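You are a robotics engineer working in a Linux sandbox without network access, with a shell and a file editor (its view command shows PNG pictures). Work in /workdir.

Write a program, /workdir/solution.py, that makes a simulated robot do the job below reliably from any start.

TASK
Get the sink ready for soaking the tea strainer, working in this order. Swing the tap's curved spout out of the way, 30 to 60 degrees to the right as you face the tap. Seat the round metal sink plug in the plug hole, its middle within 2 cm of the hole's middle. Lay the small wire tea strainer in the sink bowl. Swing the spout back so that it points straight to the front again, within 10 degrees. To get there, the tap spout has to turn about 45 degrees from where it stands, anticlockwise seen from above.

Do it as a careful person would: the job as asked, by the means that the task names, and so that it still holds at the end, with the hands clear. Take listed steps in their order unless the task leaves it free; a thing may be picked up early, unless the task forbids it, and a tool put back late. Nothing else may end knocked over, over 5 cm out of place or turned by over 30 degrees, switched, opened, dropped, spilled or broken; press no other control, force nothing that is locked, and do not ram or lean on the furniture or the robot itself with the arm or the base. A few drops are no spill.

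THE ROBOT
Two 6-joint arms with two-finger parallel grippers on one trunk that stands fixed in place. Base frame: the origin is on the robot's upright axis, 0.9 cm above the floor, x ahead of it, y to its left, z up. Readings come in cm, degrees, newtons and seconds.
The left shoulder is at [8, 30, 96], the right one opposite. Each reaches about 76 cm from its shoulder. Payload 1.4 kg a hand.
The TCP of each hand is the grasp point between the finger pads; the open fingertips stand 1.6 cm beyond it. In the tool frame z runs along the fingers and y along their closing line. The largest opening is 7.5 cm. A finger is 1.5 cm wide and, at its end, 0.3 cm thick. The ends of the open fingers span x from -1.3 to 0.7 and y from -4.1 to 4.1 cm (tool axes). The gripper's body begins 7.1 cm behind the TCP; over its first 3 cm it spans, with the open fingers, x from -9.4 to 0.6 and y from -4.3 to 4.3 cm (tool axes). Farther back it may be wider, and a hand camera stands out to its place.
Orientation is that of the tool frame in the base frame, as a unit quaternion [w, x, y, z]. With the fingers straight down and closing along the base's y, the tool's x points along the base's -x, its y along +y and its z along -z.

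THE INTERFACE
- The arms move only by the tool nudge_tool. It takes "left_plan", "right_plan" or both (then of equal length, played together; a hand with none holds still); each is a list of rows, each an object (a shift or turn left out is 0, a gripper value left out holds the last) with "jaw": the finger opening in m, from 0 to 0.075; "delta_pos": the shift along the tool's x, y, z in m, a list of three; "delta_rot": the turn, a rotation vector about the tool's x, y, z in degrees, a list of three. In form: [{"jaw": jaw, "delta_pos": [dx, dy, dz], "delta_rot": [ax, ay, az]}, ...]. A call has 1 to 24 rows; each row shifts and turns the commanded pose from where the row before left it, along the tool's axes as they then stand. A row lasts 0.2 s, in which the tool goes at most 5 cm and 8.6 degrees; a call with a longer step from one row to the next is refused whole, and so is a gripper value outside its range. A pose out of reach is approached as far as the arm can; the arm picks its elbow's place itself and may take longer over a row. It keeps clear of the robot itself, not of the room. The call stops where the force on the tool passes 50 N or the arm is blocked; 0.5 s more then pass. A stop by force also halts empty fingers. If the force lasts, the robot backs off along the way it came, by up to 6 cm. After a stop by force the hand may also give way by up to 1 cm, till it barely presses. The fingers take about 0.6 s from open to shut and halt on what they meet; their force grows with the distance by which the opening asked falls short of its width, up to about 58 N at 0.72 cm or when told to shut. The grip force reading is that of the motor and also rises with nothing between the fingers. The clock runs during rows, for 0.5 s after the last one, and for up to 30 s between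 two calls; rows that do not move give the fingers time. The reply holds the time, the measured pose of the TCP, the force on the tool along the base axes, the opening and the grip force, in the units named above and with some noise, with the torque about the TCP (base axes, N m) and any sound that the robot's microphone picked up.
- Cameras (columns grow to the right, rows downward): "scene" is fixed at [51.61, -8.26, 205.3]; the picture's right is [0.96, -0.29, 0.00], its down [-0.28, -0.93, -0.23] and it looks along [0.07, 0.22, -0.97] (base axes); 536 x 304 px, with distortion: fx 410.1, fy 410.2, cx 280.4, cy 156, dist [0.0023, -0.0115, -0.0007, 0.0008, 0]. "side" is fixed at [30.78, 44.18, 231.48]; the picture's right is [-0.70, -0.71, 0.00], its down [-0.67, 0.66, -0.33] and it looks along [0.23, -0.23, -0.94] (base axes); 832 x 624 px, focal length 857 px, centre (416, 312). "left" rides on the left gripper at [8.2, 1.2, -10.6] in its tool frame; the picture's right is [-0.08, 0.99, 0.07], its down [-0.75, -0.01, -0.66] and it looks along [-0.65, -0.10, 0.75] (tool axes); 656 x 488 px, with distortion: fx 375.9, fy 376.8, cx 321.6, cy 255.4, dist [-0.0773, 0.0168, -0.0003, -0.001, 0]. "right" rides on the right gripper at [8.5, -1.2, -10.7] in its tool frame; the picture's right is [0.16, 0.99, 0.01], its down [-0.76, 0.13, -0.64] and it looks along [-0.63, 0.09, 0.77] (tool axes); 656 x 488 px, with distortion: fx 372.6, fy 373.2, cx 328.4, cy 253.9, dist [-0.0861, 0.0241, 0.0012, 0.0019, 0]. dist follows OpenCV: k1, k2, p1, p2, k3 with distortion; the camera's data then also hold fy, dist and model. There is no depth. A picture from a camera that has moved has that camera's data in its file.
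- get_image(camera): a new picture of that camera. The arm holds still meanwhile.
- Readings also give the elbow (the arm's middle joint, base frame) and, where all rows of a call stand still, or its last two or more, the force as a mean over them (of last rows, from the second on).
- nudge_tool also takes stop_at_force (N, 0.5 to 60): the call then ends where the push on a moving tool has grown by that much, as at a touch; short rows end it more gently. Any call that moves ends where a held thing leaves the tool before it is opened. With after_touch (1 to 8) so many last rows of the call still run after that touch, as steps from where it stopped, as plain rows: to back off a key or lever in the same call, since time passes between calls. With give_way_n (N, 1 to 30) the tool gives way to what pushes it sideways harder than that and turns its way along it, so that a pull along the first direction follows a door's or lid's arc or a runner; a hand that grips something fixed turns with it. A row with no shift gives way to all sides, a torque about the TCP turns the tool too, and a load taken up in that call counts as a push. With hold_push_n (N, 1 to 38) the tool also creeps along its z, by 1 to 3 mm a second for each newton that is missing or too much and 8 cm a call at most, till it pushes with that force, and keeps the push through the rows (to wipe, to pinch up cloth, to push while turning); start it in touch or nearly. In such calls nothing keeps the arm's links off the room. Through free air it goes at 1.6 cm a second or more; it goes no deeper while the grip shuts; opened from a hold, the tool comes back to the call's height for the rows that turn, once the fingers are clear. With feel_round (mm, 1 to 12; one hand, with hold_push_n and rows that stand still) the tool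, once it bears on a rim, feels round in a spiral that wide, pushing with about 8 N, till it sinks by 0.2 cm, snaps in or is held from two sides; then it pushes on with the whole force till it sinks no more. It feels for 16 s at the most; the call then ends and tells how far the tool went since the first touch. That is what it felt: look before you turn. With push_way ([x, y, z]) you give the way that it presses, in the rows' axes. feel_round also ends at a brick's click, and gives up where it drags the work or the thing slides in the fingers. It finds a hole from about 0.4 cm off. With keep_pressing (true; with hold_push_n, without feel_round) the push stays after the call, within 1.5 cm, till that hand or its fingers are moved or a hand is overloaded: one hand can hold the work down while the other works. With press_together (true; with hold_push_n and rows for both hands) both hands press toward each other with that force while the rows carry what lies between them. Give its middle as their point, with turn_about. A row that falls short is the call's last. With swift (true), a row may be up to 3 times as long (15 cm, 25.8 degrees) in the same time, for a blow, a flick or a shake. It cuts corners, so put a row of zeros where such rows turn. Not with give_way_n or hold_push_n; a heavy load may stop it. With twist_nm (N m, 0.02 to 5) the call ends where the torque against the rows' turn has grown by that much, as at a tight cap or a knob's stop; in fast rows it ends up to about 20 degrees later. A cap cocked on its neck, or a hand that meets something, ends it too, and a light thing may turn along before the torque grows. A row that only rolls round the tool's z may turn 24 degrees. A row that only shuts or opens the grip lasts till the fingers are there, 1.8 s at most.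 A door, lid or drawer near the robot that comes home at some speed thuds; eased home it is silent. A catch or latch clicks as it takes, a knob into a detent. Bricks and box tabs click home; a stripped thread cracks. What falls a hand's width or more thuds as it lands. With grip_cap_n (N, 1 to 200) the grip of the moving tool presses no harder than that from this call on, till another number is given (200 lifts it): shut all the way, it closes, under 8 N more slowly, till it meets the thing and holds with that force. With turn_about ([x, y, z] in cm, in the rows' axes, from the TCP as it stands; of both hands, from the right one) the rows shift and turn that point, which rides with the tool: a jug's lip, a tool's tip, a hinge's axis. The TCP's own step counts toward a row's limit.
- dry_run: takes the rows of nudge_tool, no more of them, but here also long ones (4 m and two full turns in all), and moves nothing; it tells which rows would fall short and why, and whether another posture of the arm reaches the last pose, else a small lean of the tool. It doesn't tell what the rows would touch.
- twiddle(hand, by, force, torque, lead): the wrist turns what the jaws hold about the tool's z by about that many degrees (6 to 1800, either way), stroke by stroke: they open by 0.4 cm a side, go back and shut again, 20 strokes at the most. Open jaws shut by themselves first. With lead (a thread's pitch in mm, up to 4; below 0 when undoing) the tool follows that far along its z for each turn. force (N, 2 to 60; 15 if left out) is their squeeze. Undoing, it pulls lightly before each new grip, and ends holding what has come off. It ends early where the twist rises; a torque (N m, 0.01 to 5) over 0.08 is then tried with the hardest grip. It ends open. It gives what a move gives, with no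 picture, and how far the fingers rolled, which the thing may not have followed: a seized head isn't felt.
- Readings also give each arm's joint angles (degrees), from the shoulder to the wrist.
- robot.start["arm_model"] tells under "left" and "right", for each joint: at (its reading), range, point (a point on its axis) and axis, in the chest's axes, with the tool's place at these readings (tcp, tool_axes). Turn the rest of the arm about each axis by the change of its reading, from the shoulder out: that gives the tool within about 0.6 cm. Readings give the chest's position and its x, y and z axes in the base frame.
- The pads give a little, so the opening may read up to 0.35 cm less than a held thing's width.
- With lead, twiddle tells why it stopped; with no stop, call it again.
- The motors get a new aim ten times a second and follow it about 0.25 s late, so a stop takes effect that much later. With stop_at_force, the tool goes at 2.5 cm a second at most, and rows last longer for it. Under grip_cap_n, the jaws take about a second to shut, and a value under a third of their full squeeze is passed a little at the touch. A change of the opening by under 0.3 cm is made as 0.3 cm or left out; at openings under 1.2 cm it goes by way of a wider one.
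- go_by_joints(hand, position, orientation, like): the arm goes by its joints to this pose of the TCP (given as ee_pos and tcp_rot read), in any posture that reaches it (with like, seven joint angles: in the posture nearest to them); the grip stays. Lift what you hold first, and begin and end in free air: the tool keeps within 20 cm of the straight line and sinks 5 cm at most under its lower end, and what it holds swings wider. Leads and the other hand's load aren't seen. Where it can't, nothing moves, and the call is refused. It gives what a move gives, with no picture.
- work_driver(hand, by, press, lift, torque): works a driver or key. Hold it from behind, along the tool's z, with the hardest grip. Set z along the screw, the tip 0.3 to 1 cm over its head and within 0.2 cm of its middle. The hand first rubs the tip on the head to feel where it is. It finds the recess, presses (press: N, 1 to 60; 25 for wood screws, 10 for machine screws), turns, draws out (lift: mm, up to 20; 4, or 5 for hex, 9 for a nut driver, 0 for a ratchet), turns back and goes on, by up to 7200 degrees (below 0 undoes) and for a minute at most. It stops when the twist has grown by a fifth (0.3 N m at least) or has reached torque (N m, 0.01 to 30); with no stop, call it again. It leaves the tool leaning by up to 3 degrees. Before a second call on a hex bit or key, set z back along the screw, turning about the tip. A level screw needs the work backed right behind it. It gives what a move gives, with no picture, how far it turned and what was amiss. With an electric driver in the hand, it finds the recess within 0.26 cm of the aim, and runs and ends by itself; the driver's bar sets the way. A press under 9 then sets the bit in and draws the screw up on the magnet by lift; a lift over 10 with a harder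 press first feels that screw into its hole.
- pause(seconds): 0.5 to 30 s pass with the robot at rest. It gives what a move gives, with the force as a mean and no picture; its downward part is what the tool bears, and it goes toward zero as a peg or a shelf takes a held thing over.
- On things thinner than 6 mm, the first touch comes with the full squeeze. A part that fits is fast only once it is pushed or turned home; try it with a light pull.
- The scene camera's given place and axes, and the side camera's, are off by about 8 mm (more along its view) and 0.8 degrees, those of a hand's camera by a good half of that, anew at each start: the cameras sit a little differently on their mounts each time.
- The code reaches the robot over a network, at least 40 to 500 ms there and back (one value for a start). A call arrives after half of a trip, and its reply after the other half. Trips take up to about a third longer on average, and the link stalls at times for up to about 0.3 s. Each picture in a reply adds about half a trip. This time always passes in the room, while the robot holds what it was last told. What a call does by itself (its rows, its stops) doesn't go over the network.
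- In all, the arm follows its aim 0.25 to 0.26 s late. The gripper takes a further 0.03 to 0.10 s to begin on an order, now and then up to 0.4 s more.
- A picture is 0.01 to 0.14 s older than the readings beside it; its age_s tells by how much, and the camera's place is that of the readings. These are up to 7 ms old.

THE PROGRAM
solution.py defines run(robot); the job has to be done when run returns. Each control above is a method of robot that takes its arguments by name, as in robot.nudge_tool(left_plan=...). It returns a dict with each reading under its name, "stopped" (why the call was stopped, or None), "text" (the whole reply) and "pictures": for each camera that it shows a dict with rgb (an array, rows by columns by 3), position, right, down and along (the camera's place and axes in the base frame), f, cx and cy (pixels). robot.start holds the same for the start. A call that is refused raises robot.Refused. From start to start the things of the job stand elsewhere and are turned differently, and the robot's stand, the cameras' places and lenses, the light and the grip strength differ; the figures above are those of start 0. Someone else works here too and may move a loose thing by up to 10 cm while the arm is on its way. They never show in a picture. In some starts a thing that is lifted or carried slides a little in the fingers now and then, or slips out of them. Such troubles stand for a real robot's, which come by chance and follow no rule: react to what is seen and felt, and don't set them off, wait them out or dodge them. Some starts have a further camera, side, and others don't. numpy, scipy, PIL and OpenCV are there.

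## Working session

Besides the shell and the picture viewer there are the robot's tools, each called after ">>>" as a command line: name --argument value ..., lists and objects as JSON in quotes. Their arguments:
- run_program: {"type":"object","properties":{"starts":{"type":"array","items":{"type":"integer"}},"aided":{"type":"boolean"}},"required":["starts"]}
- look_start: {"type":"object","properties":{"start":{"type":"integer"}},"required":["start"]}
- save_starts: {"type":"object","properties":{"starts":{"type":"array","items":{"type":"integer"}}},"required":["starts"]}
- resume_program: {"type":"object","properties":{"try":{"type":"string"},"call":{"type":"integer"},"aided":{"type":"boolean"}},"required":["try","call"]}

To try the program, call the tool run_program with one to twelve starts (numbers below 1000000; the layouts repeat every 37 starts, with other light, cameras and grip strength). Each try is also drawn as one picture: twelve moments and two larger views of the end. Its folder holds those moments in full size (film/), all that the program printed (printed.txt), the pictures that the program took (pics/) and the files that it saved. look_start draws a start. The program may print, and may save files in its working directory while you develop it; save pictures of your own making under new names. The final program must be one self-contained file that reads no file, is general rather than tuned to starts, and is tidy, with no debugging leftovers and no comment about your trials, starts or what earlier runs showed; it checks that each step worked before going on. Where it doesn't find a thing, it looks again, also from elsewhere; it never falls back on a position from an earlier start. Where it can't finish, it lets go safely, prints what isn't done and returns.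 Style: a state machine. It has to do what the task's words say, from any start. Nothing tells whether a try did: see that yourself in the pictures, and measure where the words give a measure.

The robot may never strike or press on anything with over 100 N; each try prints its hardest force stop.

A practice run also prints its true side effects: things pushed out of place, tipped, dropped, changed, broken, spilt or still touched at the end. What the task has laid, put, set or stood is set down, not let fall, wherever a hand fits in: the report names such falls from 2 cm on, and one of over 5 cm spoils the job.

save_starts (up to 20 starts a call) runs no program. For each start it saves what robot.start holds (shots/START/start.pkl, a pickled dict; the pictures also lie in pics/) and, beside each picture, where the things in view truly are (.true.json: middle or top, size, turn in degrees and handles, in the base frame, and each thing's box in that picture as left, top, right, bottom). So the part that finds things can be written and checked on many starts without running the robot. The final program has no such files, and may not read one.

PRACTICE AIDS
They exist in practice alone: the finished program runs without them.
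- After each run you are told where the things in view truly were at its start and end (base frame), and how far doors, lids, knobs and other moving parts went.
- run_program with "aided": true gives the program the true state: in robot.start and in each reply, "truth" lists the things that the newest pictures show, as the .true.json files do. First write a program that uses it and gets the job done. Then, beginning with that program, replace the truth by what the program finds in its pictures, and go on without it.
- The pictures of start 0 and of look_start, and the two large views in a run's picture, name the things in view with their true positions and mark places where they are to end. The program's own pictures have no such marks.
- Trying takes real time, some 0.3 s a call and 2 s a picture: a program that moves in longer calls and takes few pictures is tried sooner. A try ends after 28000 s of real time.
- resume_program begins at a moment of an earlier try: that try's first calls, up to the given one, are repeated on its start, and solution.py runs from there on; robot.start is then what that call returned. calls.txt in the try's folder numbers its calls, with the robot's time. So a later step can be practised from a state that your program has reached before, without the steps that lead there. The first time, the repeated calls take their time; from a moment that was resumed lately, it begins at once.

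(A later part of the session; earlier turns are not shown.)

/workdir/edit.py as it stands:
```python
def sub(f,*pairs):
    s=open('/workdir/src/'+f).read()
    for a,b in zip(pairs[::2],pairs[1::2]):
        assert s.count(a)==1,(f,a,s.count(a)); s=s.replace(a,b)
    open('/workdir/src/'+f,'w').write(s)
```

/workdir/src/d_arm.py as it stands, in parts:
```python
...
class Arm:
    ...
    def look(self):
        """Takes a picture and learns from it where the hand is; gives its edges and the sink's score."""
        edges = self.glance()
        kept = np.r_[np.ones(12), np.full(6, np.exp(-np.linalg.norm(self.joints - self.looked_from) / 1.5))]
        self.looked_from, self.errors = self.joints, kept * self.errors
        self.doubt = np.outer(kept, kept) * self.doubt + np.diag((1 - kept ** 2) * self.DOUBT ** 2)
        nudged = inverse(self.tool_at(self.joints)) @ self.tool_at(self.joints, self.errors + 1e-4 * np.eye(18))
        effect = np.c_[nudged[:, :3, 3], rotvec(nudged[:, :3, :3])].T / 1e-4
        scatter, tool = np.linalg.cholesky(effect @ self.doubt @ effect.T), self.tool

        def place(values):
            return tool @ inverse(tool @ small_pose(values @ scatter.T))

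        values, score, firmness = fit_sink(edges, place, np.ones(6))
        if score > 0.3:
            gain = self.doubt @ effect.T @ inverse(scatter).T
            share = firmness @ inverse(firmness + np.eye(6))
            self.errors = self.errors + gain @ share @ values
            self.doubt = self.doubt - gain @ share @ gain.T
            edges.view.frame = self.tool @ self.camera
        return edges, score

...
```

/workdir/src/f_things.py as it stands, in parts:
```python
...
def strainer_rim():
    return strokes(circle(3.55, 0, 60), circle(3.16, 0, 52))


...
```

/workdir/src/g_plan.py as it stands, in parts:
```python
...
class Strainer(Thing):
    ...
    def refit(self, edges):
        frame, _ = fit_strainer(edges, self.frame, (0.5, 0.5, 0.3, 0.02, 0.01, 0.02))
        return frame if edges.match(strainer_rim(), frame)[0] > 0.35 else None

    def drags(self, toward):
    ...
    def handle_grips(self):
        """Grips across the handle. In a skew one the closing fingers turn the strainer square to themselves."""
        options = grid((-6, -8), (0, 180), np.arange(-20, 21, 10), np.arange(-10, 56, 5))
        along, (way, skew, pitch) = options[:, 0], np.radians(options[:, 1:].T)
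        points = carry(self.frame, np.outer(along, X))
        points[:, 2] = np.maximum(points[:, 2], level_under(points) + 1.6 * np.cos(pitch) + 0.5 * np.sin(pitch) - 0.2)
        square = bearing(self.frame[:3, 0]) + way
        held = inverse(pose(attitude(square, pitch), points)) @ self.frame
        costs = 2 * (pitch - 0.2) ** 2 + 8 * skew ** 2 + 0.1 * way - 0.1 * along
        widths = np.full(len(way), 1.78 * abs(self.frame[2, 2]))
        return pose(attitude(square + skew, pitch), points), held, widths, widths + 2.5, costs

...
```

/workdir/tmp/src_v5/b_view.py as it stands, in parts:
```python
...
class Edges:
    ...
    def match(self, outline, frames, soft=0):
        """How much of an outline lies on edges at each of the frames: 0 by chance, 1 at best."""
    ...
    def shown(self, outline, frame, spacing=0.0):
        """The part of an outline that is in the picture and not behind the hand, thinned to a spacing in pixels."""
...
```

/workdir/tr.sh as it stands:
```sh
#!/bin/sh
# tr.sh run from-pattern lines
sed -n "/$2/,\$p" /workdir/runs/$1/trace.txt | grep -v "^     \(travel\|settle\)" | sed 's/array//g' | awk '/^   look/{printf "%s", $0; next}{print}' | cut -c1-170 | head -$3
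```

```bash
cd /workdir && cat src/e_find.py src/c_room.py
```

```text
# ---------------------------------------------------------------- finding the fingers and the sink

def best_apart(trials, scores, apart, count):
    """Indices of the best trials that differ from one another by at least apart in some parameter."""
    order, chosen = np.argsort(-scores)[:20000], []
    while len(order) and len(chosen) < count:
        chosen.append(order[0])
        order = order[(np.abs(trials[order] - trials[order[0]]) >= apart).any(1)]
    return chosen


def finger_outline(opening):
    edges = (((0.5, 0.29, 1.5), (0.6, 0.71, -1.2), 18), ((0.6, 0.71, -1.2), (0.6, 1.87, -4.0), 18),
             ((-1.06, 0.0, 1.2), (-4.55, 0.16, -3.0), 24), ((0.5, 0.03, 1.62), (0.5, 0.22, 1.62), 4))
    return strokes(*[(np.linspace(*edge) + (0, opening / 2, 0)) * (1, side, 1) for side in (-1, 1) for edge in edges])


def hand_mask(view, camera, opening):
    """Where the gripper covers its own camera's picture."""
    finger = np.array([(0.6, 0, 1.7), (0.6, 0.3, 1.7), (-1.1, 0, 1.3), (-6.5, 0.1, -4.5), (0.6, 2.3, -4.8),
                       (0.6, 2.3, -7.0), (-6.5, 2.3, -7.0), (-6.5, 0, -7.0)]) + (0, opening / 2, 0)
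    mask = np.zeros((view.height, view.width), np.uint8)
    for part in (finger, finger * (1, -1, 1), grid((0.6, -9), (-4.6, 4.6), (-5.9, -11))):
        cv2.fillConvexPoly(mask, cv2.convexHull(np.int32(view.project(part, camera))), 1)
    return cv2.dilate(mask, np.ones((9, 9), np.uint8)) > 0


def fit_camera(picture, camera, opening):
    """The hand camera's place in the tool frame, corrected by where the open fingers show."""
    view = View(picture)
    view.frame = camera
    edges, outline = Edges(view), finger_outline(opening)
    shifts = grid(np.arange(-1.2, 1.21, 0.08), np.arange(-1.2, 1.21, 0.16), np.arange(-2, 2.1, 0.25)) @ camera[:3, :3].T
    scores = edges.match(outline[::2], pose(pos=shifts), 1.5)
    fits = [small_pose(edges.settle(outline, small_pose, [0.5] * 3 + [0.004] * 3, np.r_[shifts[k], 0, 0, 0]))
            for k in best_apart(shifts, scores, 0.3, 6)]
    scores = edges.match(outline, np.array(fits))
    return inverse(fits[scores.argmax()]) @ camera


def rounded_box(centre, half, corner, height, step=0.25):
    points = []
    for k, signs in enumerate(((1, 1), (-1, 1), (-1, -1), (1, -1), (1, 1))):
        middle = np.r_[np.add(centre, np.subtract(half, corner) * signs), 0]
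        points.append(circle(corner, height, 16, middle, (k * np.pi / 2, (k + 1) * np.pi / 2)))
    points = np.concatenate(points)[:65]
    run = np.r_[0, np.cumsum(np.linalg.norm(np.diff(points, axis=0), axis=1))]
    return resampled(points, run, np.arange(0, run[-1], step))


def in_sight(points, eye):
    """Which points the counter doesn't hide from eye."""
    if eye[2] <= RIM:
        return (points[..., 2] < COUNTER) & (box_distance(eye, (0, 0), (18.45, 22.97), 4.85) < 0)
    share = np.maximum(RIM - points[..., 2:3], 0) / (eye[2] - np.minimum(points[..., 2:3], RIM))
    at_rim = points[..., :3] + share * (eye - points[..., :3])
    return (points[..., 2] > COUNTER - 0.6) | (box_distance(at_rim, (0, 0), (18.45, 22.97), 4.85) < -0.3)


def sink_outline(eye):
    lines = [rounded_box((3, 0), (25.5, 27), 2.4, 17.1), rounded_box((0, 0), (18.45, 22.97), 4.85, 16.92),
             rounded_box((0, 0), (17, 21.55), 4.15, 0.46), np.linspace((BACK, -60, COUNTER), (BACK, 40, COUNTER), 100),
             *[circle(radius, height, centre=HOLE) for radius, height in DRAIN_RINGS],
             *tube_sides(np.linspace(TAP + 27 * Z, TAP + 40 * Z, 30), SPOUT_RADIUS, eye),
             *tube_sides(np.linspace(TAP + 18.5 * Z, TAP + 25 * Z, 20), 1.8, eye)]
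    outline = strokes(*lines)
    return outline[in_sight(outline, eye)]


def speckle_contrast(edges, frames, soft):
    """How much more speckled the counter round the sink shows than the steel rim, for each of the sink's frames."""
    stone = rounded_box((3, 0), (26.7, 28.7), 2, COUNTER, 3)
    steel = (3, 0, 0) + (stone - (3, 0, 0)) * (0.89, 0.88, 1)
    pairs = np.stack([stone, steel])
    maps = np.dstack([blur(edges.speckle, soft) / (blur(edges.open, soft) + 1e-3), edges.open])
    scores = []
    for part in np.array_split(frames, 1 + len(frames) // 1000):
        points = pairs @ part[:, None, :3, :3].transpose(0, 1, 3, 2) + part[:, None, None, :3, 3]
        found = sample(maps, edges.view.project(points))
        scores.append(((found[:, 0, :, 0] - found[:, 1, :, 0]) * (found[..., 1].min(1) > 0.99)).mean(1))
    return np.concatenate(scores)


def find_sink(view):
    """The sink's frame from a fixed camera, searched all over the robot's reach; and the fit's score."""
    edges = Edges(view)
    usual_floor = 91.0 - COUNTER
    trials = grid(np.arange(10, 85, 2), np.arange(-95, 96, 2), [usual_floor], np.radians(np.arange(-72, 73, 4)))
    facing = trials[:, 0] * np.cos(trials[:, 3]) + trials[:, 1] * np.sin(trials[:, 3])
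    trials = trials[(facing > 45) & (facing < 95)]
    frames = level_pose(*trials.T)
    rims = strokes(rounded_box((3, 0), (25.5, 27), 2, RIM, 5), rounded_box((0, 0), (18.45, 22.97), 4.85, COUNTER, 4))
    scores = speckle_contrast(edges, frames, 1.5) + edges.match(rims, frames, 2.5)
    fits = []
    for rough in frames[best_apart(trials, scores, (5, 5, 1, 0.12), 10)]:
        def place(six):
            return shifted(rough, COUNTER * Z) @ small_pose(six) @ pose(pos=-COUNTER * Z)

        values, score, _ = fit_sink(edges, place, np.array([2, 2, 1.5, 0.01, 0.01, 0.04]), 3)
        fits.append((place(values * (1, 1, 1, 0, 0, 1)), score))
    return max(fits, key=lambda fit: fit[1])


def fit_sink(edges, place, spread, width=20):
    """The parameters of place that put the sink's outline on its edges, their score and their firmness."""
    rough = place(0 * spread)
    outline = edges.shown(sink_outline(carry(inverse(rough), edges.view.frame[:3, 3])), rough, 4)
    if len(outline) < 20:
        return 0 * spread, 0.0, None
    values, score = edges.search(outline, place, spread, width=width,
                                 bonus=lambda frames, soft: speckle_contrast(edges, frames, soft))
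    slopes = edges.slopes(outline, place, spread, values)
    trust = np.clip(edges.response(*edges.trace(outline, place(values))), 0, 1) / 20
    return values, score, slopes.T * trust @ slopes


# ---------------------------------------------------------------- the sink unit's shape
# Sink frame: origin in the middle of the bowl's floor, x toward the tap, y to the left, z up.

COUNTER, RIM = 17.0, 17.3
FRONT, BACK, LEFT_WALL = -31.5, 30.4, 42.5
HOLE = np.array([3.0, 0.0, 0.0])
TAP = np.array([23.5, 0.0, 0.0])
SPOUT_REACH, SPOUT_BEND, SPOUT_MOUTH, SPOUT_RADIUS = 19.0, 42.8, 37.4, 1.05
DRAIN_RINGS = ((4.56, 0.0), (3.05, 0.0), (2.03, 0.2))
PLUG_RADIUS, PLUG_KNOB = 3.38, np.array([0.0, 0.0, 2.1])
PLUG_SPHERES = np.r_[np.c_[circle(2.8, 0.6, 8), np.full(8, 0.6)], [(0, 0, 1.7, 1.1)]]
STRAINER_SPHERES = np.r_[np.c_[circle(2.3, -1.0, 6), np.full(6, 1.4)], [(0, 0, -2.0, 1.9), (4.2, 0, -0.2, 0.6)],
                         grid((-6, -8.5, -11, -13.6), (-0.5, 0.5), [-0.1], [0.4])]
STRAINER_FEET = np.r_[grid([-14], (-0.6, 0.6), (-0.3, 0.05)), circle(3.5, 0.05, 12), [(-0.9, 0, -3.8)]]
UPRIGHT = pose(turn(Y, np.radians(-13.8)), (0, 0, 3.9))
OVERTURNED = pose(turn(X, np.pi), (0, 0, 0.15))
LYINGS = np.r_[[UPRIGHT, OVERTURNED], pose(turn(Y, -0.21) @ turn(X, np.radians([-77, -54, 54, 77])), (0, 0, 3.6))]


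def box_distance(points, centre, half, corner=0.0):
    """Signed distance to a box with rounded corners, in as many dimensions as centre has."""
    over = np.abs(points[..., :len(centre)] - centre) - half + corner
    return np.linalg.norm(np.maximum(over, 0), axis=-1) + np.minimum(over.max(-1), 0) - corner


def level_under(points):
    return np.where(box_distance(points, (0, 0), (18.45, 22.97), 4.85) < 0, 0.0, COUNTER)


def spout_line(angle):
    """The middle line of the spout from its foot to its mouth, swung anticlockwise by angle."""
    bend = np.linspace(0, np.pi, 25)
    rise, drop = np.linspace(27, SPOUT_BEND - 1, 12), np.linspace(SPOUT_BEND - 0.7, SPOUT_MOUTH, 8)
    out = np.r_[0 * rise, SPOUT_REACH / 2 * (1 - np.cos(bend)), 0 * drop + SPOUT_REACH]
    up = np.r_[rise, SPOUT_BEND + SPOUT_REACH / 2 * np.sin(bend), drop]
    return TAP + np.outer(out, turn(Z, angle) @ -X) + np.outer(up, Z)


def spout_distance(points, angle):
    local = (points - TAP) @ turn(Z, angle)
    out, side, up = -local[..., 0], local[..., 1], local[..., 2]
    arc = np.hypot(out - SPOUT_REACH / 2, up - SPOUT_BEND) - SPOUT_REACH / 2
    mouth = np.hypot(out - SPOUT_REACH, np.maximum(SPOUT_MOUTH - up, 0))
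    return np.hypot(np.where(up > SPOUT_BEND, arc, mouth), side) - SPOUT_RADIUS - 0.2


def room_distance(points):
    """Distance to the counter, the bowl, the walls, the shelf and the tap's body with its lever."""
    x, y, z = points[..., 0], points[..., 1], points[..., 2]
    beside = np.maximum(-box_distance(points, (0, 0), (17.3, 21.8), 4.5), FRONT - x)
    above = z - np.where(np.abs(y) < 27.5, RIM, COUNTER)
    top = np.hypot(np.maximum(beside, 0), np.maximum(above, 0)) + np.minimum(np.maximum(beside, above), 0)
    floor = np.maximum(z, FRONT - 4 - x)
    column = np.hypot(np.hypot(x - TAP[0], y), np.maximum(z - SPOUT_BEND, 0)) - 2.5
    lever = box_distance(points, (TAP[0], -4, 25), (2.5, 4, 9))
    shelf = box_distance(points, (20, -80, 76), (12, 60, 16))
    return np.min([top, floor, column, lever, shelf, BACK - x, LEFT_WALL - y], 0)


def arm_spheres(kin):
    """Spheres that cover the arm in the model's posture: rows of link, x, y, z, radius."""
    _, shoulder, elbow, wrist = kin.points[:4]
    across, rows = kin.axes[1], []
    centre = carry(kin.tool, kin.centre_in_tool)
    tube = turn(across, np.arctan2(6, 24.5)) @ unit(wrist - elbow)
    motor = unit(kin.points[4] - centre)
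    rows += [(1, *(shoulder + share * (elbow - shoulder)), 3.7) for share in (0.5, 0.67, 0.84, 1)]
    for side in (-1.2, 1.2):
        rows += [(2, *(wrist - back * tube + side * across), 1.8 if back else 3.0) for back in np.arange(0, 21, 2.5)]
    rows += [(3, *(centre + out * motor), 3.5) for out in (4, 7)]
    rows += [(3, *((centre + wrist) / 2), 3.8), (4, *centre, 3.2)]
    hand = [(-4.4, 0, -13, 3.0), (-4.4, 0, -10, 3.0)]
    hand += [(x, y, z, 1.2) for x, y, z in grid((-8.4, -4.4, -0.4), (-3.4, 3.4), (-9, -6.8))]
    rows += [(5, *carry(kin.tool, row[:3]), row[3]) for row in hand]
    return np.array(rows)


def camera_spheres(camera):
    """The hand camera and its stalk in the tool frame: rows of x, y, z, radius."""
    cube = camera[:3, 3] - 2.0 * camera[:3, 2]
    root = np.array([-2.0, 0.0, cube[2]])
    return np.array([(*cube, 1.8)] + [(*(root + share * (cube - root)), 0.8) for share in (0.3, 0.5, 0.7)])


def finger_spheres(opening, tips=True):
    shape = [(-4.0, 0.7, -3.0, 0.8), (-0.4, 1.3, -5.3, 1.2), (-5.5, 1.3, -5.3, 1.2)]
    if tips:
        shape += [(-0.2, 0.15, 1.2, 0.4), (-0.1, 0.3, -1.2, 0.7), (-2.5, 0.3, -1.2, 0.5)]
    return np.array([(x, side * (opening / 2 + y), z, r) for x, y, z, r in shape for side in (-1, 1)])


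def placed_spheres(frame, spheres):
    return np.c_[carry(frame, spheres[:, :3]), spheres[:, 3]]


def spheres_distance(points, spheres):
    distance, nearest = KDTree(spheres[:, :3]).query(points)
    return distance - spheres[nearest, 3]
```

```bash
cd /workdir && cp -r src tmp/src_v6 && cat > /tmp/e.py <<'EOF'
from edit import sub
sub('g_plan.py','8 * skew ** 2','25 * skew ** 2',
'''        return frame if edges.match(strainer_rim(), frame)[0] > 0.35 else None
''','''        rim = edges.shown(strainer_rim(), frame)
        if len(rim) < len(strainer_rim()) / 4:
            return self.frame
        return frame if edges.match(rim, frame)[0] > 0.41 else None
''')
sub('d_arm.py','''            self.doubt = self.doubt - gain @ share @ gain.T
            edges.view.frame = self.tool @ self.camera
''','''            self.doubt = self.doubt - gain @ share @ gain.T
        edges.view.frame = self.tool @ self.camera
''')
EOF
PYTHONPATH=. python /tmp/e.py && ./build.sh x_dev && echo ok
```

```text
ok
```

>>> run_program --starts '[3021,3022,3023,3024,3025,3026,3027,3028,3029,3030,3031,3032]' --aided true

```text
start 3021: the program ran to its end; ended at 216 s after 76 calls; force stops 0; side effects: none; picture: runs/039_start3021/film.png
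truly, at the start (base frame, cm): tap spout middle [75.2, -60.5, 118.1], turned to 0.0 degrees (shut 0.0, open 60.0); plug middle [59.8, -61.1, 75.2], turned 9.0 degrees; kitchen sink plug hole top [67.3, -50.5, 73.8], turned -142.0 degrees; tea strainer middle [41.1, -74.5, 93.2], turned 129.0 degrees; sink bowl inside top [65.4, -48.2, 73.8], turned -142.0 degrees; sponge middle [20.0, -59.9, 92.5]
truly, at the end (base frame, cm): tap spout middle [75.0, -60.6, 118.1], turned to 1.6 degrees (shut 0.0, open 60.0); plug middle [67.2, -50.5, 75.4], turned 69.0 degrees; kitchen sink plug hole top [67.3, -50.5, 73.8], turned -142.0 degrees; tea strainer middle [56.0, -56.0, 76.2], turned 98.0 degrees; sink bowl inside top [65.4, -48.2, 73.8], turned -142.0 degrees; sponge middle [20.0, -59.9, 92.5]
truly, parts that move: tap spout turns from 0 (shut) to 60 (open) degrees: 0 at the start, -0.1 to 44.3 on the way, 1.6 at the end; tap lever turns from 0 (shut) to 40 (open) degrees: 0 at the start, 0 to 0 on the way, 0 at the end; right sink unit sink cupboard door turns from 0 (shut) to 94 (open) degrees: 0 at the start, 0 to 0 on the way, 0 at the end
Done.

start 3022: the program ran to its end; ended at 307 s after 111 calls; force stops 0; side effects: none; picture: runs/039_start3022/film.png
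truly, at the start (base frame, cm): tap spout middle [77.0, 28.7, 119.2], turned to 0.0 degrees (shut 0.0, open 60.0); plug middle [62.5, 42.9, 76.3], turned 31.0 degrees; kitchen sink plug hole top [64.3, 28.1, 75.0], turned -87.0 degrees; tea strainer middle [67.3, -15.3, 94.3], turned -45.0 degrees; sink bowl inside top [61.3, 28.0, 75.0], turned -87.0 degrees; dish cloth middle [55.1, -60.4, 92.0], its own corners [[37.8, -46.5, 92.0], [41.1, -76.6, 92.1], [71.4, -73.8, 92.0], [68.1, -43.8, 92.0]], 100% lying open; sponge middle [50.1, -18.7, 93.6]; top sink unit drawer middle [58.1, -50.3, 79.6], slid to 0.0 (shut 0.0, open 47.5); dish brush middle [62.4, -33.6, 93.9], turned 19.0 degrees
truly, at the end (base frame, cm): tap spout middle [77.0, 28.4, 119.2], turned to 2.3 degrees (shut 0.0, open 60.0); plug middle [64.2, 27.8, 76.3], turned -121.0 degrees; kitchen sink plug hole top [64.3, 28.1, 75.0], turned -87.0 degrees; tea strainer middle [53.7, 26.9, 77.3], turned 91.0 degrees; sink bowl inside top [61.3, 28.0, 75.0], turned -87.0 degrees; sponge middle [50.1, -18.7, 93.6]
truly, parts that move: tap spout turns from 0 (shut) to 60 (open) degrees: 0 at the start, -1.4 to 46.1 on the way, 2.3 at the end; top sink unit drawer slides from 0 (shut) to 475 (open) mm: 0 at the start, 0 to 0 on the way, 0 at the end; tap lever turns from 0 (shut) to 40 (open) degrees: 0 at the start, 0 to 0 on the way, 0 at the end; left sink unit sink cupboard door turns from 0 (shut) to 94 (open) degrees: 0 at the start, 0 to 0 on the way, 0 at the end
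Setback in take_plug: the plug does not show where it was
Done.

start 3023: the program ran to its end; ended at 272 s after 83 calls; force stops 0; side effects: none; picture: runs/039_start3023/film.png
truly, at the start (base frame, cm): tap spout middle [76.0, 18.1, 118.3], turned to 0.0 degrees (shut 0.0, open 60.0); plug middle [57.5, 35.4, 75.4], turned -161.0 degrees; kitchen sink plug hole top [63.3, 17.9, 74.1], turned -89.0 degrees; tea strainer middle [57.3, -15.8, 93.4], turned -40.0 degrees; sink bowl inside top [60.3, 17.8, 74.1], turned -89.0 degrees; sponge middle [43.4, -26.5, 92.7]; dish brush middle [53.8, -47.8, 93.0], turned -11.0 degrees; dish cloth middle [51.1, -70.3, 91.1], its own corners [[34.3, -55.8, 91.2], [36.6, -86.0, 91.2], [67.0, -84.2, 91.2], [64.7, -54.1, 91.2]], 100% lying open; top sink unit drawer middle [54.5, -60.3, 78.7], slid to 0.0 (shut 0.0, open 47.5)
truly, at the end (base frame, cm): tap spout middle [76.0, 17.5, 118.3], turned to 4.0 degrees (shut 0.0, open 60.0); plug middle [63.3, 17.7, 75.5], turned 47.0 degrees; kitchen sink plug hole top [63.3, 17.9, 74.1], turned -89.0 degrees; tea strainer middle [62.3, 6.3, 76.4], turned 22.0 degrees; sink bowl inside top [60.3, 17.8, 74.1], turned -89.0 degrees; sponge middle [43.4, -26.5, 92.7]; dish brush middle [53.8, -47.8, 93.0], turned -11.0 degrees
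truly, parts that move: tap spout turns from 0 (shut) to 60 (open) degrees: 0 at the start, -0.2 to 46.4 on the way, 4 at the end; top sink unit drawer slides from 0 (shut) to 475 (open) mm: 0 at the start, 0 to 0 on the way, 0 at the end; tap lever turns from 0 (shut) to 40 (open) degrees: 0 at the start, 0 to 0 on the way, 0 at the end; left sink unit sink cupboard door turns from 0 (shut) to 94 (open) degrees: 0 at the start, 0 to 0 on the way, 0 at the end
Done.

start 3024: the program ran to its end; ended at 277 s after 82 calls; force stops 0; side effects: none; picture: runs/039_start3024/film.png
truly, at the start (base frame, cm): tap spout middle [79.1, 29.7, 117.4], turned to 0.0 degrees (shut 0.0, open 60.0); plug middle [70.5, 36.0, 74.5], turned -105.0 degrees; kitchen sink plug hole top [66.4, 28.2, 73.2], turned -83.0 degrees; tea strainer middle [60.6, -10.9, 92.5], turned 109.0 degrees; sink bowl inside top [63.5, 27.8, 73.2], turned -83.0 degrees; sponge middle [47.4, -24.9, 91.8]; dish brush middle [65.7, -33.8, 92.2], turned -15.0 degrees; tap lever middle [87.5, 24.7, 97.4], turned to 0.0 degrees (shut 0.0, open 40.0); top sink unit drawer middle [66.0, -50.4, 77.8], slid to 0.0 (shut 0.0, open 47.5)
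truly, at the end (base frame, cm): tap spout middle [79.1, 29.5, 117.4], turned to 2.0 degrees (shut 0.0, open 60.0); plug middle [66.2, 28.3, 74.5], turned -123.0 degrees; kitchen sink plug hole top [66.4, 28.2, 73.2], turned -83.0 degrees; tea strainer middle [67.2, 41.3, 75.6], turned -163.0 degrees; sink bowl inside top [63.5, 27.8, 73.2], turned -83.0 degrees; sponge middle [47.4, -24.9, 91.8]
truly, parts that move: tap spout turns from 0 (shut) to 60 (open) degrees: 0 at the start, -0.9 to 46.9 on the way, 2 at the end; tap lever turns from 0 (shut) to 40 (open) degrees: 0 at the start, 0 to 0 on the way, 0 at the end; top sink unit drawer slides from 0 (shut) to 475 (open) mm: 0 at the start, 0 to 0 on the way, 0 at the end
Done.

start 3025: the program ran to its end; ended at 321 s after 98 calls; force stops 0; side effects: none; picture: runs/039_start3025/film.png
truly, at the start (base frame, cm): tap spout middle [81.3, 17.6, 118.2], turned to 0.0 degrees (shut 0.0, open 60.0); plug middle [75.5, 25.4, 75.4], turned -99.0 degrees; kitchen sink plug hole top [68.6, 18.6, 74.0], turned -95.0 degrees; tea strainer middle [62.6, -14.7, 93.4], turned -141.0 degrees; sink bowl inside top [65.6, 18.9, 74.0], turned -95.0 degrees; sponge middle [42.6, -23.0, 92.6]; dish cloth middle [48.2, -68.0, 91.1], its own corners [[32.9, -52.0, 91.1], [32.3, -82.3, 91.1], [62.7, -83.4, 91.1], [63.2, -53.1, 91.1]], 100% lying open; dish brush middle [55.0, -45.2, 93.0], turned -1.0 degrees; top sink unit drawer middle [52.6, -58.3, 78.7], slid to 0.0 (shut 0.0, open 47.5)
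truly, at the end (base frame, cm): tap spout middle [81.3, 17.3, 118.2], turned to 2.4 degrees (shut 0.0, open 60.0); plug middle [68.6, 18.6, 75.4], turned -123.0 degrees; kitchen sink plug hole top [68.6, 18.6, 74.0], turned -95.0 degrees; tea strainer middle [59.1, 25.2, 76.4], turned 75.0 degrees; sink bowl inside top [65.6, 18.9, 74.0], turned -95.0 degrees; sponge middle [42.6, -23.0, 92.6]; dish brush middle [55.0, -45.2, 93.0], turned -1.0 degrees
truly, parts that move: tap spout turns from 0 (shut) to 60 (open) degrees: 0 at the start, -0.6 to 46 on the way, 2.4 at the end; top sink unit drawer slides from 0 (shut) to 475 (open) mm: 0 at the start, 0 to 0 on the way, 0 at the end; tap lever turns from 0 (shut) to 40 (open) degrees: 0 at the start, 0 to 0 on the way, 0 at the end; left sink unit sink cupboard door turns from 0 (shut) to 94 (open) degrees: 0 at the start, 0 to 0 on the way, 0 at the end
Done.

start 3026: the program ran to its end; ended at 229 s after 80 calls; force stops 0; side effects: none; picture: runs/039_start3026/film.png
truly, at the start (base frame, cm): tap spout middle [77.1, 14.7, 118.6], turned to 0.0 degrees (shut 0.0, open 60.0); plug middle [60.1, 17.9, 75.7], turned -65.0 degrees; kitchen sink plug hole top [64.4, 14.7, 74.3], turned -90.0 degrees; tea strainer middle [64.3, -19.3, 93.8], turned -120.0 degrees; sink bowl inside top [61.4, 14.7, 74.3], turned -90.0 degrees; sponge middle [48.4, -31.4, 93.0]; dish brush middle [50.4, -42.7, 93.3], turned 38.0 degrees; dish cloth middle [51.3, -73.4, 91.4], its own corners [[34.7, -58.7, 91.4], [36.7, -88.9, 91.4], [67.0, -87.5, 91.4], [65.1, -57.3, 91.4]], 100% lying open; top sink unit drawer middle [54.8, -63.4, 79.0], slid to 0.0 (shut 0.0, open 47.5)
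truly, at the end (base frame, cm): tap spout middle [77.2, 15.3, 118.6], turned to -4.2 degrees (shut 0.0, open 60.0); plug middle [64.0, 14.5, 75.8], turned -28.0 degrees; kitchen sink plug hole top [64.4, 14.7, 74.3], turned -90.0 degrees; tea strainer middle [61.8, 1.7, 76.7], turned -170.0 degrees; sink bowl inside top [61.4, 14.7, 74.3], turned -90.0 degrees; sponge middle [48.4, -31.4, 93.0]; dish brush middle [50.4, -42.7, 93.3], turned 38.0 degrees
truly, parts that move: tap spout turns from 0 (shut) to 60 (open) degrees: 0 at the start, -4.2 to 45 on the way, -4.2 at the end; top sink unit drawer slides from 0 (shut) to 475 (open) mm: 0 at the start, 0 to 0 on the way, 0 at the end; tap lever turns from 0 (shut) to 40 (open) degrees: 0 at the start, 0 to 0 on the way, 0 at the end; right sink unit sink cupboard door turns from 0 (shut) to 94 (open) degrees: 0 at the start, 0 to 0 on the way, 0 at the end
Done.

start 3027: the program ran to its end; ended at 283 s after 97 calls; force stops 0; side effects: none; picture: runs/039_start3027/film.png
truly, at the start (base frame, cm): tap spout middle [80.3, 20.4, 119.0], turned to 0.0 degrees (shut 0.0, open 60.0); plug middle [64.6, 24.8, 76.1], turned 8.0 degrees; kitchen sink plug hole top [67.6, 19.7, 74.8], turned -87.0 degrees; tea strainer middle [65.6, -21.5, 94.1], turned -96.0 degrees; sink bowl inside top [64.6, 19.5, 74.8], turned -87.0 degrees; sponge middle [47.7, -30.9, 93.4]; dish brush middle [64.8, -40.1, 93.7], turned -55.0 degrees; top sink unit drawer middle [62.1, -58.8, 79.4], slid to 0.0 (shut 0.0, open 47.5); tap lever middle [88.4, 14.8, 99.0], turned to 0.0 degrees (shut 0.0, open 40.0)
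truly, at the end (base frame, cm): tap spout middle [80.3, 20.1, 119.0], turned to 2.0 degrees (shut 0.0, open 60.0); plug middle [67.3, 19.6, 76.2], turned 26.0 degrees; kitchen sink plug hole top [67.6, 19.7, 74.8], turned -87.0 degrees; tea strainer middle [57.6, 26.7, 77.1], turned 65.0 degrees; sink bowl inside top [64.6, 19.5, 74.8], turned -87.0 degrees; sponge middle [47.7, -30.9, 93.4]
truly, parts that move: tap spout turns from 0 (shut) to 60 (open) degrees: 0 at the start, 0 to 48.6 on the way, 2 at the end; top sink unit drawer slides from 0 (shut) to 475 (open) mm: 0 at the start, 0 to 0 on the way, 0 at the end; tap lever turns from 0 (shut) to 40 (open) degrees: 0 at the start, 0 to 0 on the way, 0 at the end; left sink unit sink cupboard door turns from 0 (shut) to 94 (open) degrees: 0 at the start, 0 to 0 on the way, 0 at the end
Done.

start 3028: the program ran to its end; ended at 255 s after 83 calls; force stops 0; side effects: none; picture: runs/039_start3028/film.png
truly, at the start (base frame, cm): tap spout middle [78.7, 14.4, 119.1], turned to 0.0 degrees (shut 0.0, open 60.0); plug middle [68.2, 27.8, 76.2], turned 151.0 degrees; kitchen sink plug hole top [66.0, 14.7, 74.9], turned -91.0 degrees; tea strainer middle [56.1, -19.3, 94.2], turned 26.0 degrees; sink bowl inside top [63.0, 14.8, 74.9], turned -91.0 degrees; sponge middle [43.1, -28.7, 93.5]; dish brush middle [47.6, -44.7, 93.9], turned 21.0 degrees; dish cloth middle [50.4, -72.9, 92.0], its own corners [[34.2, -57.7, 92.0], [35.3, -88.0, 92.0], [65.7, -87.4, 92.0], [64.6, -57.2, 92.0]], 100% lying open; top sink unit drawer middle [54.2, -63.0, 79.5], slid to 0.0 (shut 0.0, open 47.5)
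truly, at the end (base frame, cm): tap spout middle [78.7, 13.8, 119.1], turned to 4.3 degrees (shut 0.0, open 60.0); plug middle [65.6, 14.7, 76.2], turned 155.0 degrees; kitchen sink plug hole top [66.0, 14.7, 74.9], turned -91.0 degrees; tea strainer middle [53.4, 9.3, 77.3], turned 79.0 degrees; sink bowl inside top [63.0, 14.8, 74.9], turned -91.0 degrees; sponge middle [43.1, -28.7, 93.5]; dish brush middle [47.6, -44.7, 93.9], turned 21.0 degrees
truly, parts that move: tap spout turns from 0 (shut) to 60 (open) degrees: 0 at the start, 0 to 45.7 on the way, 4.3 at the end; top sink unit drawer slides from 0 (shut) to 475 (open) mm: 0 at the start, 0 to 0 on the way, 0 at the end; tap lever turns from 0 (shut) to 40 (open) degrees: 0 at the start, 0 to 0 on the way, 0 at the end; right sink unit sink cupboard door turns from 0 (shut) to 94 (open) degrees: 0 at the start, 0 to 0 on the way, 0 at the end
Done.

start 3029: the program ran to its end; ended at 232 s after 79 calls; force stops 0; side effects: none; picture: runs/039_start3029/film.png
truly, at the start (base frame, cm): tap spout middle [78.2, 16.6, 117.6], turned to 0.0 degrees (shut 0.0, open 60.0); plug middle [63.1, 26.7, 74.7], turned 29.0 degrees; kitchen sink plug hole top [65.5, 16.6, 73.4], turned -90.0 degrees; tea strainer middle [65.6, -27.7, 92.7], turned 21.0 degrees; sink bowl inside top [62.5, 16.6, 73.4], turned -90.0 degrees; sponge middle [48.4, -29.0, 92.0]; dish brush middle [51.9, -41.4, 92.3], turned 5.0 degrees; dish cloth middle [51.9, -71.4, 90.4], its own corners [[35.4, -56.6, 90.4], [37.2, -86.8, 90.5], [67.6, -85.6, 90.4], [65.7, -55.4, 90.4]], 100% lying open; top sink unit drawer middle [55.5, -61.4, 78.0], slid to 0.0 (shut 0.0, open 47.5)
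truly, at the end (base frame, cm): tap spout middle [78.2, 16.2, 117.6], turned to 2.5 degrees (shut 0.0, open 60.0); plug middle [65.8, 16.5, 74.7], turned -36.0 degrees; kitchen sink plug hole top [65.5, 16.6, 73.4], turned -90.0 degrees; tea strainer middle [60.1, 4.2, 75.7], turned 12.0 degrees; sink bowl inside top [62.5, 16.6, 73.4], turned -90.0 degrees; sponge middle [48.4, -29.0, 92.0]; dish brush middle [51.9, -41.4, 92.3], turned 5.0 degrees
truly, parts that move: tap spout turns from 0 (shut) to 60 (open) degrees: 0 at the start, -1.1 to 45.4 on the way, 2.5 at the end; top sink unit drawer slides from 0 (shut) to 475 (open) mm: 0 at the start, 0 to 0 on the way, 0 at the end; tap lever turns from 0 (shut) to 40 (open) degrees: 0 at the start, 0 to 0 on the way, 0 at the end; left sink unit sink cupboard door turns from 0 (shut) to 94 (open) degrees: 0 at the start, 0 to 0 on the way, 0 at the end
Done.

start 3030: the program ran to its end; ended at 238 s after 78 calls; force stops 0; side effects: none; picture: runs/039_start3030/film.png
truly, at the start (base frame, cm): tap spout middle [78.4, 29.4, 119.0], turned to 0.0 degrees (shut 0.0, open 60.0); plug middle [59.5, 41.5, 76.1], turned -43.0 degrees; kitchen sink plug hole top [65.7, 28.9, 74.8], turned -88.0 degrees; tea strainer middle [62.9, -5.0, 94.2], turned -4.0 degrees; sink bowl inside top [62.7, 28.8, 74.8], turned -88.0 degrees; sponge middle [49.7, -25.7, 93.4]; dish cloth middle [55.7, -59.6, 91.9], its own corners [[38.5, -45.5, 91.9], [41.5, -75.6, 91.9], [71.8, -73.1, 91.9], [68.8, -43.0, 91.9]], 100% lying open; dish brush middle [56.8, -35.1, 93.8], turned 37.0 degrees; top sink unit drawer middle [58.8, -49.5, 79.5], slid to 0.0 (shut 0.0, open 47.5)
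truly, at the end (base frame, cm): tap spout middle [78.4, 29.0, 119.0], turned to 2.6 degrees (shut 0.0, open 60.0); plug middle [65.6, 28.6, 76.2], turned -109.0 degrees; kitchen sink plug hole top [65.7, 28.9, 74.8], turned -88.0 degrees; tea strainer middle [54.4, 27.2, 77.2], turned -88.0 degrees; sink bowl inside top [62.7, 28.8, 74.8], turned -88.0 degrees; sponge middle [49.7, -25.7, 93.4]; dish brush middle [56.8, -35.1, 93.8], turned 37.0 degrees
truly, parts that move: tap spout turns from 0 (shut) to 60 (open) degrees: 0 at the start, -1.4 to 48 on the way, 2.6 at the end; top sink unit drawer slides from 0 (shut) to 475 (open) mm: 0 at the start, 0 to 0 on the way, 0 at the end; tap lever turns from 0 (shut) to 40 (open) degrees: 0 at the start, 0 to 0 on the way, 0 at the end; left sink unit sink cupboard door turns from 0 (shut) to 94 (open) degrees: 0 at the start, 0 to 0 on the way, 0 at the end; right sink unit sink cupboard door turns from 0 (shut) to 94 (open) degrees: 0 at the start, 0 to 0 on the way, 0 at the end
Done.

start 3031: the program ran to its end; ended at 304 s after 87 calls; force stops 0; side effects: none; picture: runs/039_start3031/film.png
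truly, at the start (base frame, cm): tap spout middle [81.1, 4.0, 118.6], turned to 0.0 degrees (shut 0.0, open 60.0); plug middle [67.4, 20.7, 75.7], turned -148.0 degrees; kitchen sink plug hole top [68.4, 5.5, 74.4], turned -97.0 degrees; tea strainer middle [50.3, -26.6, 93.8], turned 152.0 degrees; sink bowl inside top [65.5, 5.8, 74.4], turned -97.0 degrees; sponge middle [40.1, -39.5, 93.0]; dish brush middle [42.4, -53.9, 93.4], turned 36.0 degrees; dish cloth middle [44.6, -80.3, 91.5], its own corners [[29.9, -63.7, 91.5], [28.2, -93.9, 91.5], [58.5, -96.2, 91.5], [60.2, -66.0, 91.5]], 100% lying open; top sink unit drawer middle [49.3, -70.8, 79.1], slid to 0.0 (shut 0.0, open 47.5)
truly, at the end (base frame, cm): tap spout middle [81.0, 3.8, 118.6], turned to 1.0 degrees (shut 0.0, open 60.0); plug middle [68.3, 5.4, 75.8], turned 151.0 degrees; kitchen sink plug hole top [68.4, 5.5, 74.4], turned -97.0 degrees; tea strainer middle [56.1, 0.9, 76.8], turned -118.0 degrees; sink bowl inside top [65.5, 5.8, 74.4], turned -97.0 degrees; sponge middle [40.1, -39.5, 93.0]; dish brush middle [42.4, -53.9, 93.4], turned 36.0 degrees
truly, parts that move: tap spout turns from 0 (shut) to 60 (open) degrees: 0 at the start, 0 to 43.8 on the way, 1 at the end; top sink unit drawer slides from 0 (shut) to 475 (open) mm: 0 at the start, 0 to 0 on the way, 0 at the end; tap lever turns from 0 (shut) to 40 (open) degrees: 0 at the start, 0 to 0 on the way, 0 at the end
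Done.

start 3032: the program ran to its end; ended at 227 s after 77 calls; force stops 0; side effects: none; picture: runs/039_start3032/film.png
truly, at the start (base frame, cm): tap spout middle [77.7, 37.5, 118.8], turned to 0.0 degrees (shut 0.0, open 60.0); plug middle [49.2, 54.0, 75.9], turned 12.0 degrees; kitchen sink plug hole top [65.0, 37.7, 74.6], turned -91.0 degrees; tea strainer middle [65.0, 2.6, 93.9], turned 151.0 degrees; sink bowl inside top [62.0, 37.7, 74.6], turned -91.0 degrees; dish cloth middle [50.3, -50.1, 91.7], its own corners [[33.9, -35.1, 91.7], [35.3, -65.4, 91.7], [65.7, -64.5, 91.7], [64.3, -34.3, 91.7]], 100% lying open; top sink unit drawer middle [54.0, -40.2, 79.2], slid to 0.0 (shut 0.0, open 47.5); sponge middle [46.0, -9.8, 93.2]
truly, at the end (base frame, cm): tap spout middle [77.8, 36.9, 118.8], turned to 4.2 degrees (shut 0.0, open 60.0); plug middle [65.0, 37.5, 75.9], turned -156.0 degrees; kitchen sink plug hole top [65.0, 37.7, 74.6], turned -91.0 degrees; tea strainer middle [57.3, 41.0, 77.0], turned -121.0 degrees; sink bowl inside top [62.0, 37.7, 74.6], turned -91.0 degrees; dish cloth middle [50.3, -50.1, 91.7], its own corners [[33.9, -35.1, 91.7], [35.3, -65.4, 91.7], [65.7, -64.5, 91.7], [64.3, -34.3, 91.7]], 100% lying open; top sink unit drawer middle [54.0, -40.2, 79.2], slid to 0.0 (shut 0.0, open 47.5); sponge middle [46.0, -9.8, 93.2]
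truly, parts that move: tap spout turns from 0 (shut) to 60 (open) degrees: 0 at the start, 0 to 44.6 on the way, 4.2 at the end; top sink unit drawer slides from 0 (shut) to 475 (open) mm: 0 at the start, 0 to 0 on the way, 0 at the end; tap lever turns from 0 (shut) to 40 (open) degrees: 0 at the start, 0 to 0 on the way, 0 at the end; left sink unit sink cupboard door turns from 0 (shut) to 94 (open) degrees: 0 at the start, 0 to 0 on the way, 0 at the end; right sink unit sink cupboard door turns from 0 (shut) to 94 (open) degrees: 0 at the start, 0 to 0 on the way, 0 at the end
Done.
```

```bash
cd /workdir; python chk.py 039; ./tr.sh runs/039_start3026 "STATE swing_back" 24
```

```text
3021 KAApTSpstLscBB sink 1.30(1) 1.23(1) look>=0.47 cl 1.5 A release F 15 S settle w 2.19 1.97 1.73 2.19
     plug 77 94 85 83 71 70; str 77 84 42; fit 53 73; spout 37 34 42 21;
3022 KAApT!pTSpstLstLscBB sink 0.88(2) 1.14(1) look>=0.44 cl 1.4 B release F 18 B settle w 2.18 1.94 0.37 1.73 2.28
     plug 89 71 56 5(8.0) 61 71 72 71 60; str 76 89 59 83; fit 83 79 85 47(0.9); spout 42 57 52 28;
3023 KAApTSpstLscBB sink 0.90(1) 1.13(1) look>=0.47 cl 0.6 L release F 14 S settle w 2.29 1.95 1.74 2.26
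     plug 75 84 63 44(0.9) 69 72; str 62 84 72; fit 58 39(0.8); spout 43 56 66 39;
3024 KAApTSpstLscBB sink 0.88(2) 1.13(1) look>=0.50 cl 2.0 A set_jaw F 11 B settle w 2.24 1.92 0.59 2.27
     plug 74 87 89 79 73 70; str 60 67 59; fit 80 48(1.4); spout 42 47 55 27;
3025 KAApTSpstLstLscBB sink 1.00(1) 1.25(1) look>=0.40 cl 2.2 B set_jaw F 13 L release w 2.24 2.11 1.73 1.73 2.24
     plug 70 66 78 90 55 59; str 78 85 79 73; fit 75 65 67 47; spout 50 48 60 45;
3026 KAApTSpstLscBB sink 1.06(3) 1.29(1) look>=0.37 cl 0.8 L release F 11 s travel w 2.24 1.97 1.73 2.07
     plug 79 64 68 59 66 55; str 72 76 66; fit 71(1.0) 56(1.3); spout 49 46 72 49;
3027 KAApTSpstLstLscBB sink 0.98(2) 1.06(1) look>=0.36 cl 2.0 A set_jaw F 10 S travel w 2.29 1.94 0.37 1.69 2.24
     plug 87 86 70 65 72 72; str 59 79 63 70; fit 74 65(0.7) 55 50; spout 31 59 44 36;
3028 KAApTSpstLscBB sink 1.13(1) 1.10(1) look>=0.49 cl 0.6 L release F 15 T travel w 2.21 1.96 0.56 2.25
     plug 79 66 81 70 64 76; str 77 86 70; fit 72 72; spout 32 60 64 48;
3029 KAApTSpstLscBB sink 1.24(1) 1.11(0) look>=0.44 cl 1.6 L release F 11 B glide w 2.22 2.0 0.6 2.24
     plug 80 86 63 76 66 60; str 28(64.3) 75 90 66; fit 81 69; spout 26 47 37 44;
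3030 KAApTSpstLscBB sink 0.85(2) 1.09(1) look>=0.50 cl 0.6 t set_jaw F 12 A release w 2.27 1.94 1.73 2.26
     plug 92 89 54 59 64 83; str 81 79 54; fit 59 48; spout 39 49 32 29;
3031 KAApTSpstLscBB sink 0.99(2) 1.28(1) look>=0.44 cl 1.3 A release F 18 c travel w 2.21 2.0 1.73 2.23
     plug 71 68 73 68 67 64; str 34 34(53.9) 75 78 58; fit 62 64; spout 53 23 32 38;
3032 KAApTSpstLscBB sink 1.20(2) 1.29(1) look>=0.49 cl 1.2 B release F 10 t travel w 2.2 2.09 0.65 2.2
     plug 72 73 54 59(0.7) 72 67; str 82 84 63; fit 80 57(1.3); spout 24(6.0) 51 46 31;sed: can't read /workdir/runs/runs/039_start3026/trace.txt: No such file or directory
```

```bash
cd /workdir && ./tr.sh 039_start3026 "STATE swing_back" 24;  grep -A14 "STATE swing_away" runs/039_start3032/trace.txt | head -20
```

```text
STATE swing_back
   look 17 0.87 [-23.1 -12.7  38.4] y11 p54 l-18   FOUND spout 0.72 44.5 truth 45.0
     set_jaw l t208 [ 10.7 -13.6  40.5] y-6 p110 l0 lag [ 0.3  0.3 -0.7] F [-5.  3. -0.] w 2.07 16.3 cl2.2 
     glide l t213 [ 5.8 -0.2 39.8] y-47 p109 l-0 lag [-0.5 -0.5  0.2] F [-3. -0. -1.] w 2.07 17.4 cl14.5 
     release l t217 [ 4.8 -1.1 40.1] y-50 p110 l-0 lag [-0.4 -0.3  0.9] F [ 1.  0. -1.] w 7.51 0.0 cl2.1 
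     release l t220 [ 0.5  3.9 37.6] y-51 p110 l-1 lag [-0.4  0.2  0.6] F [ 5. -1. -1.] w 7.51 0.2 cl8.0 
STATE swing_back
   look 18 0.95 [-20.    2.3  39.7] y0 p52 l-11   FOUND spout 0.49 -4.0 truth -4.2
Done.
STATE swing_away
     travel l t8 [-30.1  -3.3  39.9] y19 p36 l-5 lag [0.2 0.  0.4] F [-0. -0. -3.] w 7.49 0.0 cl11.2 
   look 0 1.19 [-31.6  -3.6  40.6] y20 p35 l-6
     travel l t10 [-21.2  -6.2  46.8] y13 p50 l-1 lag [ 0.1 -0.2  0.2] F [-3.  1. -4.] w 7.49 0.2 cl12.8 
   look 1 1.04 [-21.2  -6.1  46.7] y13 p50 l-1
   FOUND spout 0.24 6.0 truth 0.0
     travel l t14 [-1.8 -2.1 39.7] y1 p100 l-0 lag [ 0.1  0.  -0.7] F [ 1. -0.  2.] w 7.49 0.1 cl8.4 
     settle l t17 [ 1.6 -2.  39.3] y1 p100 l-0 lag [ 0.3 -0.1 -0.2] F [-5. -0. -2.] w 7.49 0.1 cl5.2 
     settle l t20 [ 5.4 -2.  40.2] y1 p100 l0 lag [ 0.3 -0.1 -0.3] F [-5. -0. -1.] w 7.49 0.2 cl2.0 
     set_jaw l t25 [ 5.4 -1.7 40.1] y2 p100 l0 lag [ 0.3 -0.4 -0.2] F [-4. -0.  1.] w 2.2 16.2 cl1.8 
     glide l t30 [ 10.4 -12.6  40.2] y41 p100 l-0 lag [ 0.5 -0.7 -0.5] F [-10.   3.   0.] w 2.2 16.2 cl8.8 
     release l t32 [ 10.4 -12.5  40.2] y42 p99 l-0 lag [ 0.6 -0.8 -0.5] F [ 0. -0.  0.] w 7.49 0.1 cl1.9 
     release l t36 [  5.6 -17.6  38.6] y40 p99 l0 lag [-0.5 -0.   0.8] F [ 6. -3.  1.] w 7.49 0.0 cl7.8 
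STATE swing_away
     travel l t41 [-14.1 -12.3  44.4] y17 p40 l-23 lag [-0.4 -0.   0.2] F [ 4. -0.  3.] w 7.49 0.1 cl14.2 
   look 2 0.98 [-14.  -12.3  44.3] y17 p40 l-22
   FOUND spout 0.51 43.5 truth 43.9
STATE find_plug
     travel l t46 [-8.7 -2.5 32.1] y-95 p-24 l23 lag [ 0.  -0.  -0.4] F [-8.  3. -4.] w 7.49 0.2 cl13.8 
   look 3 0.80 [-8.6 -2.5 32. ] y-95 p-24 l23
```

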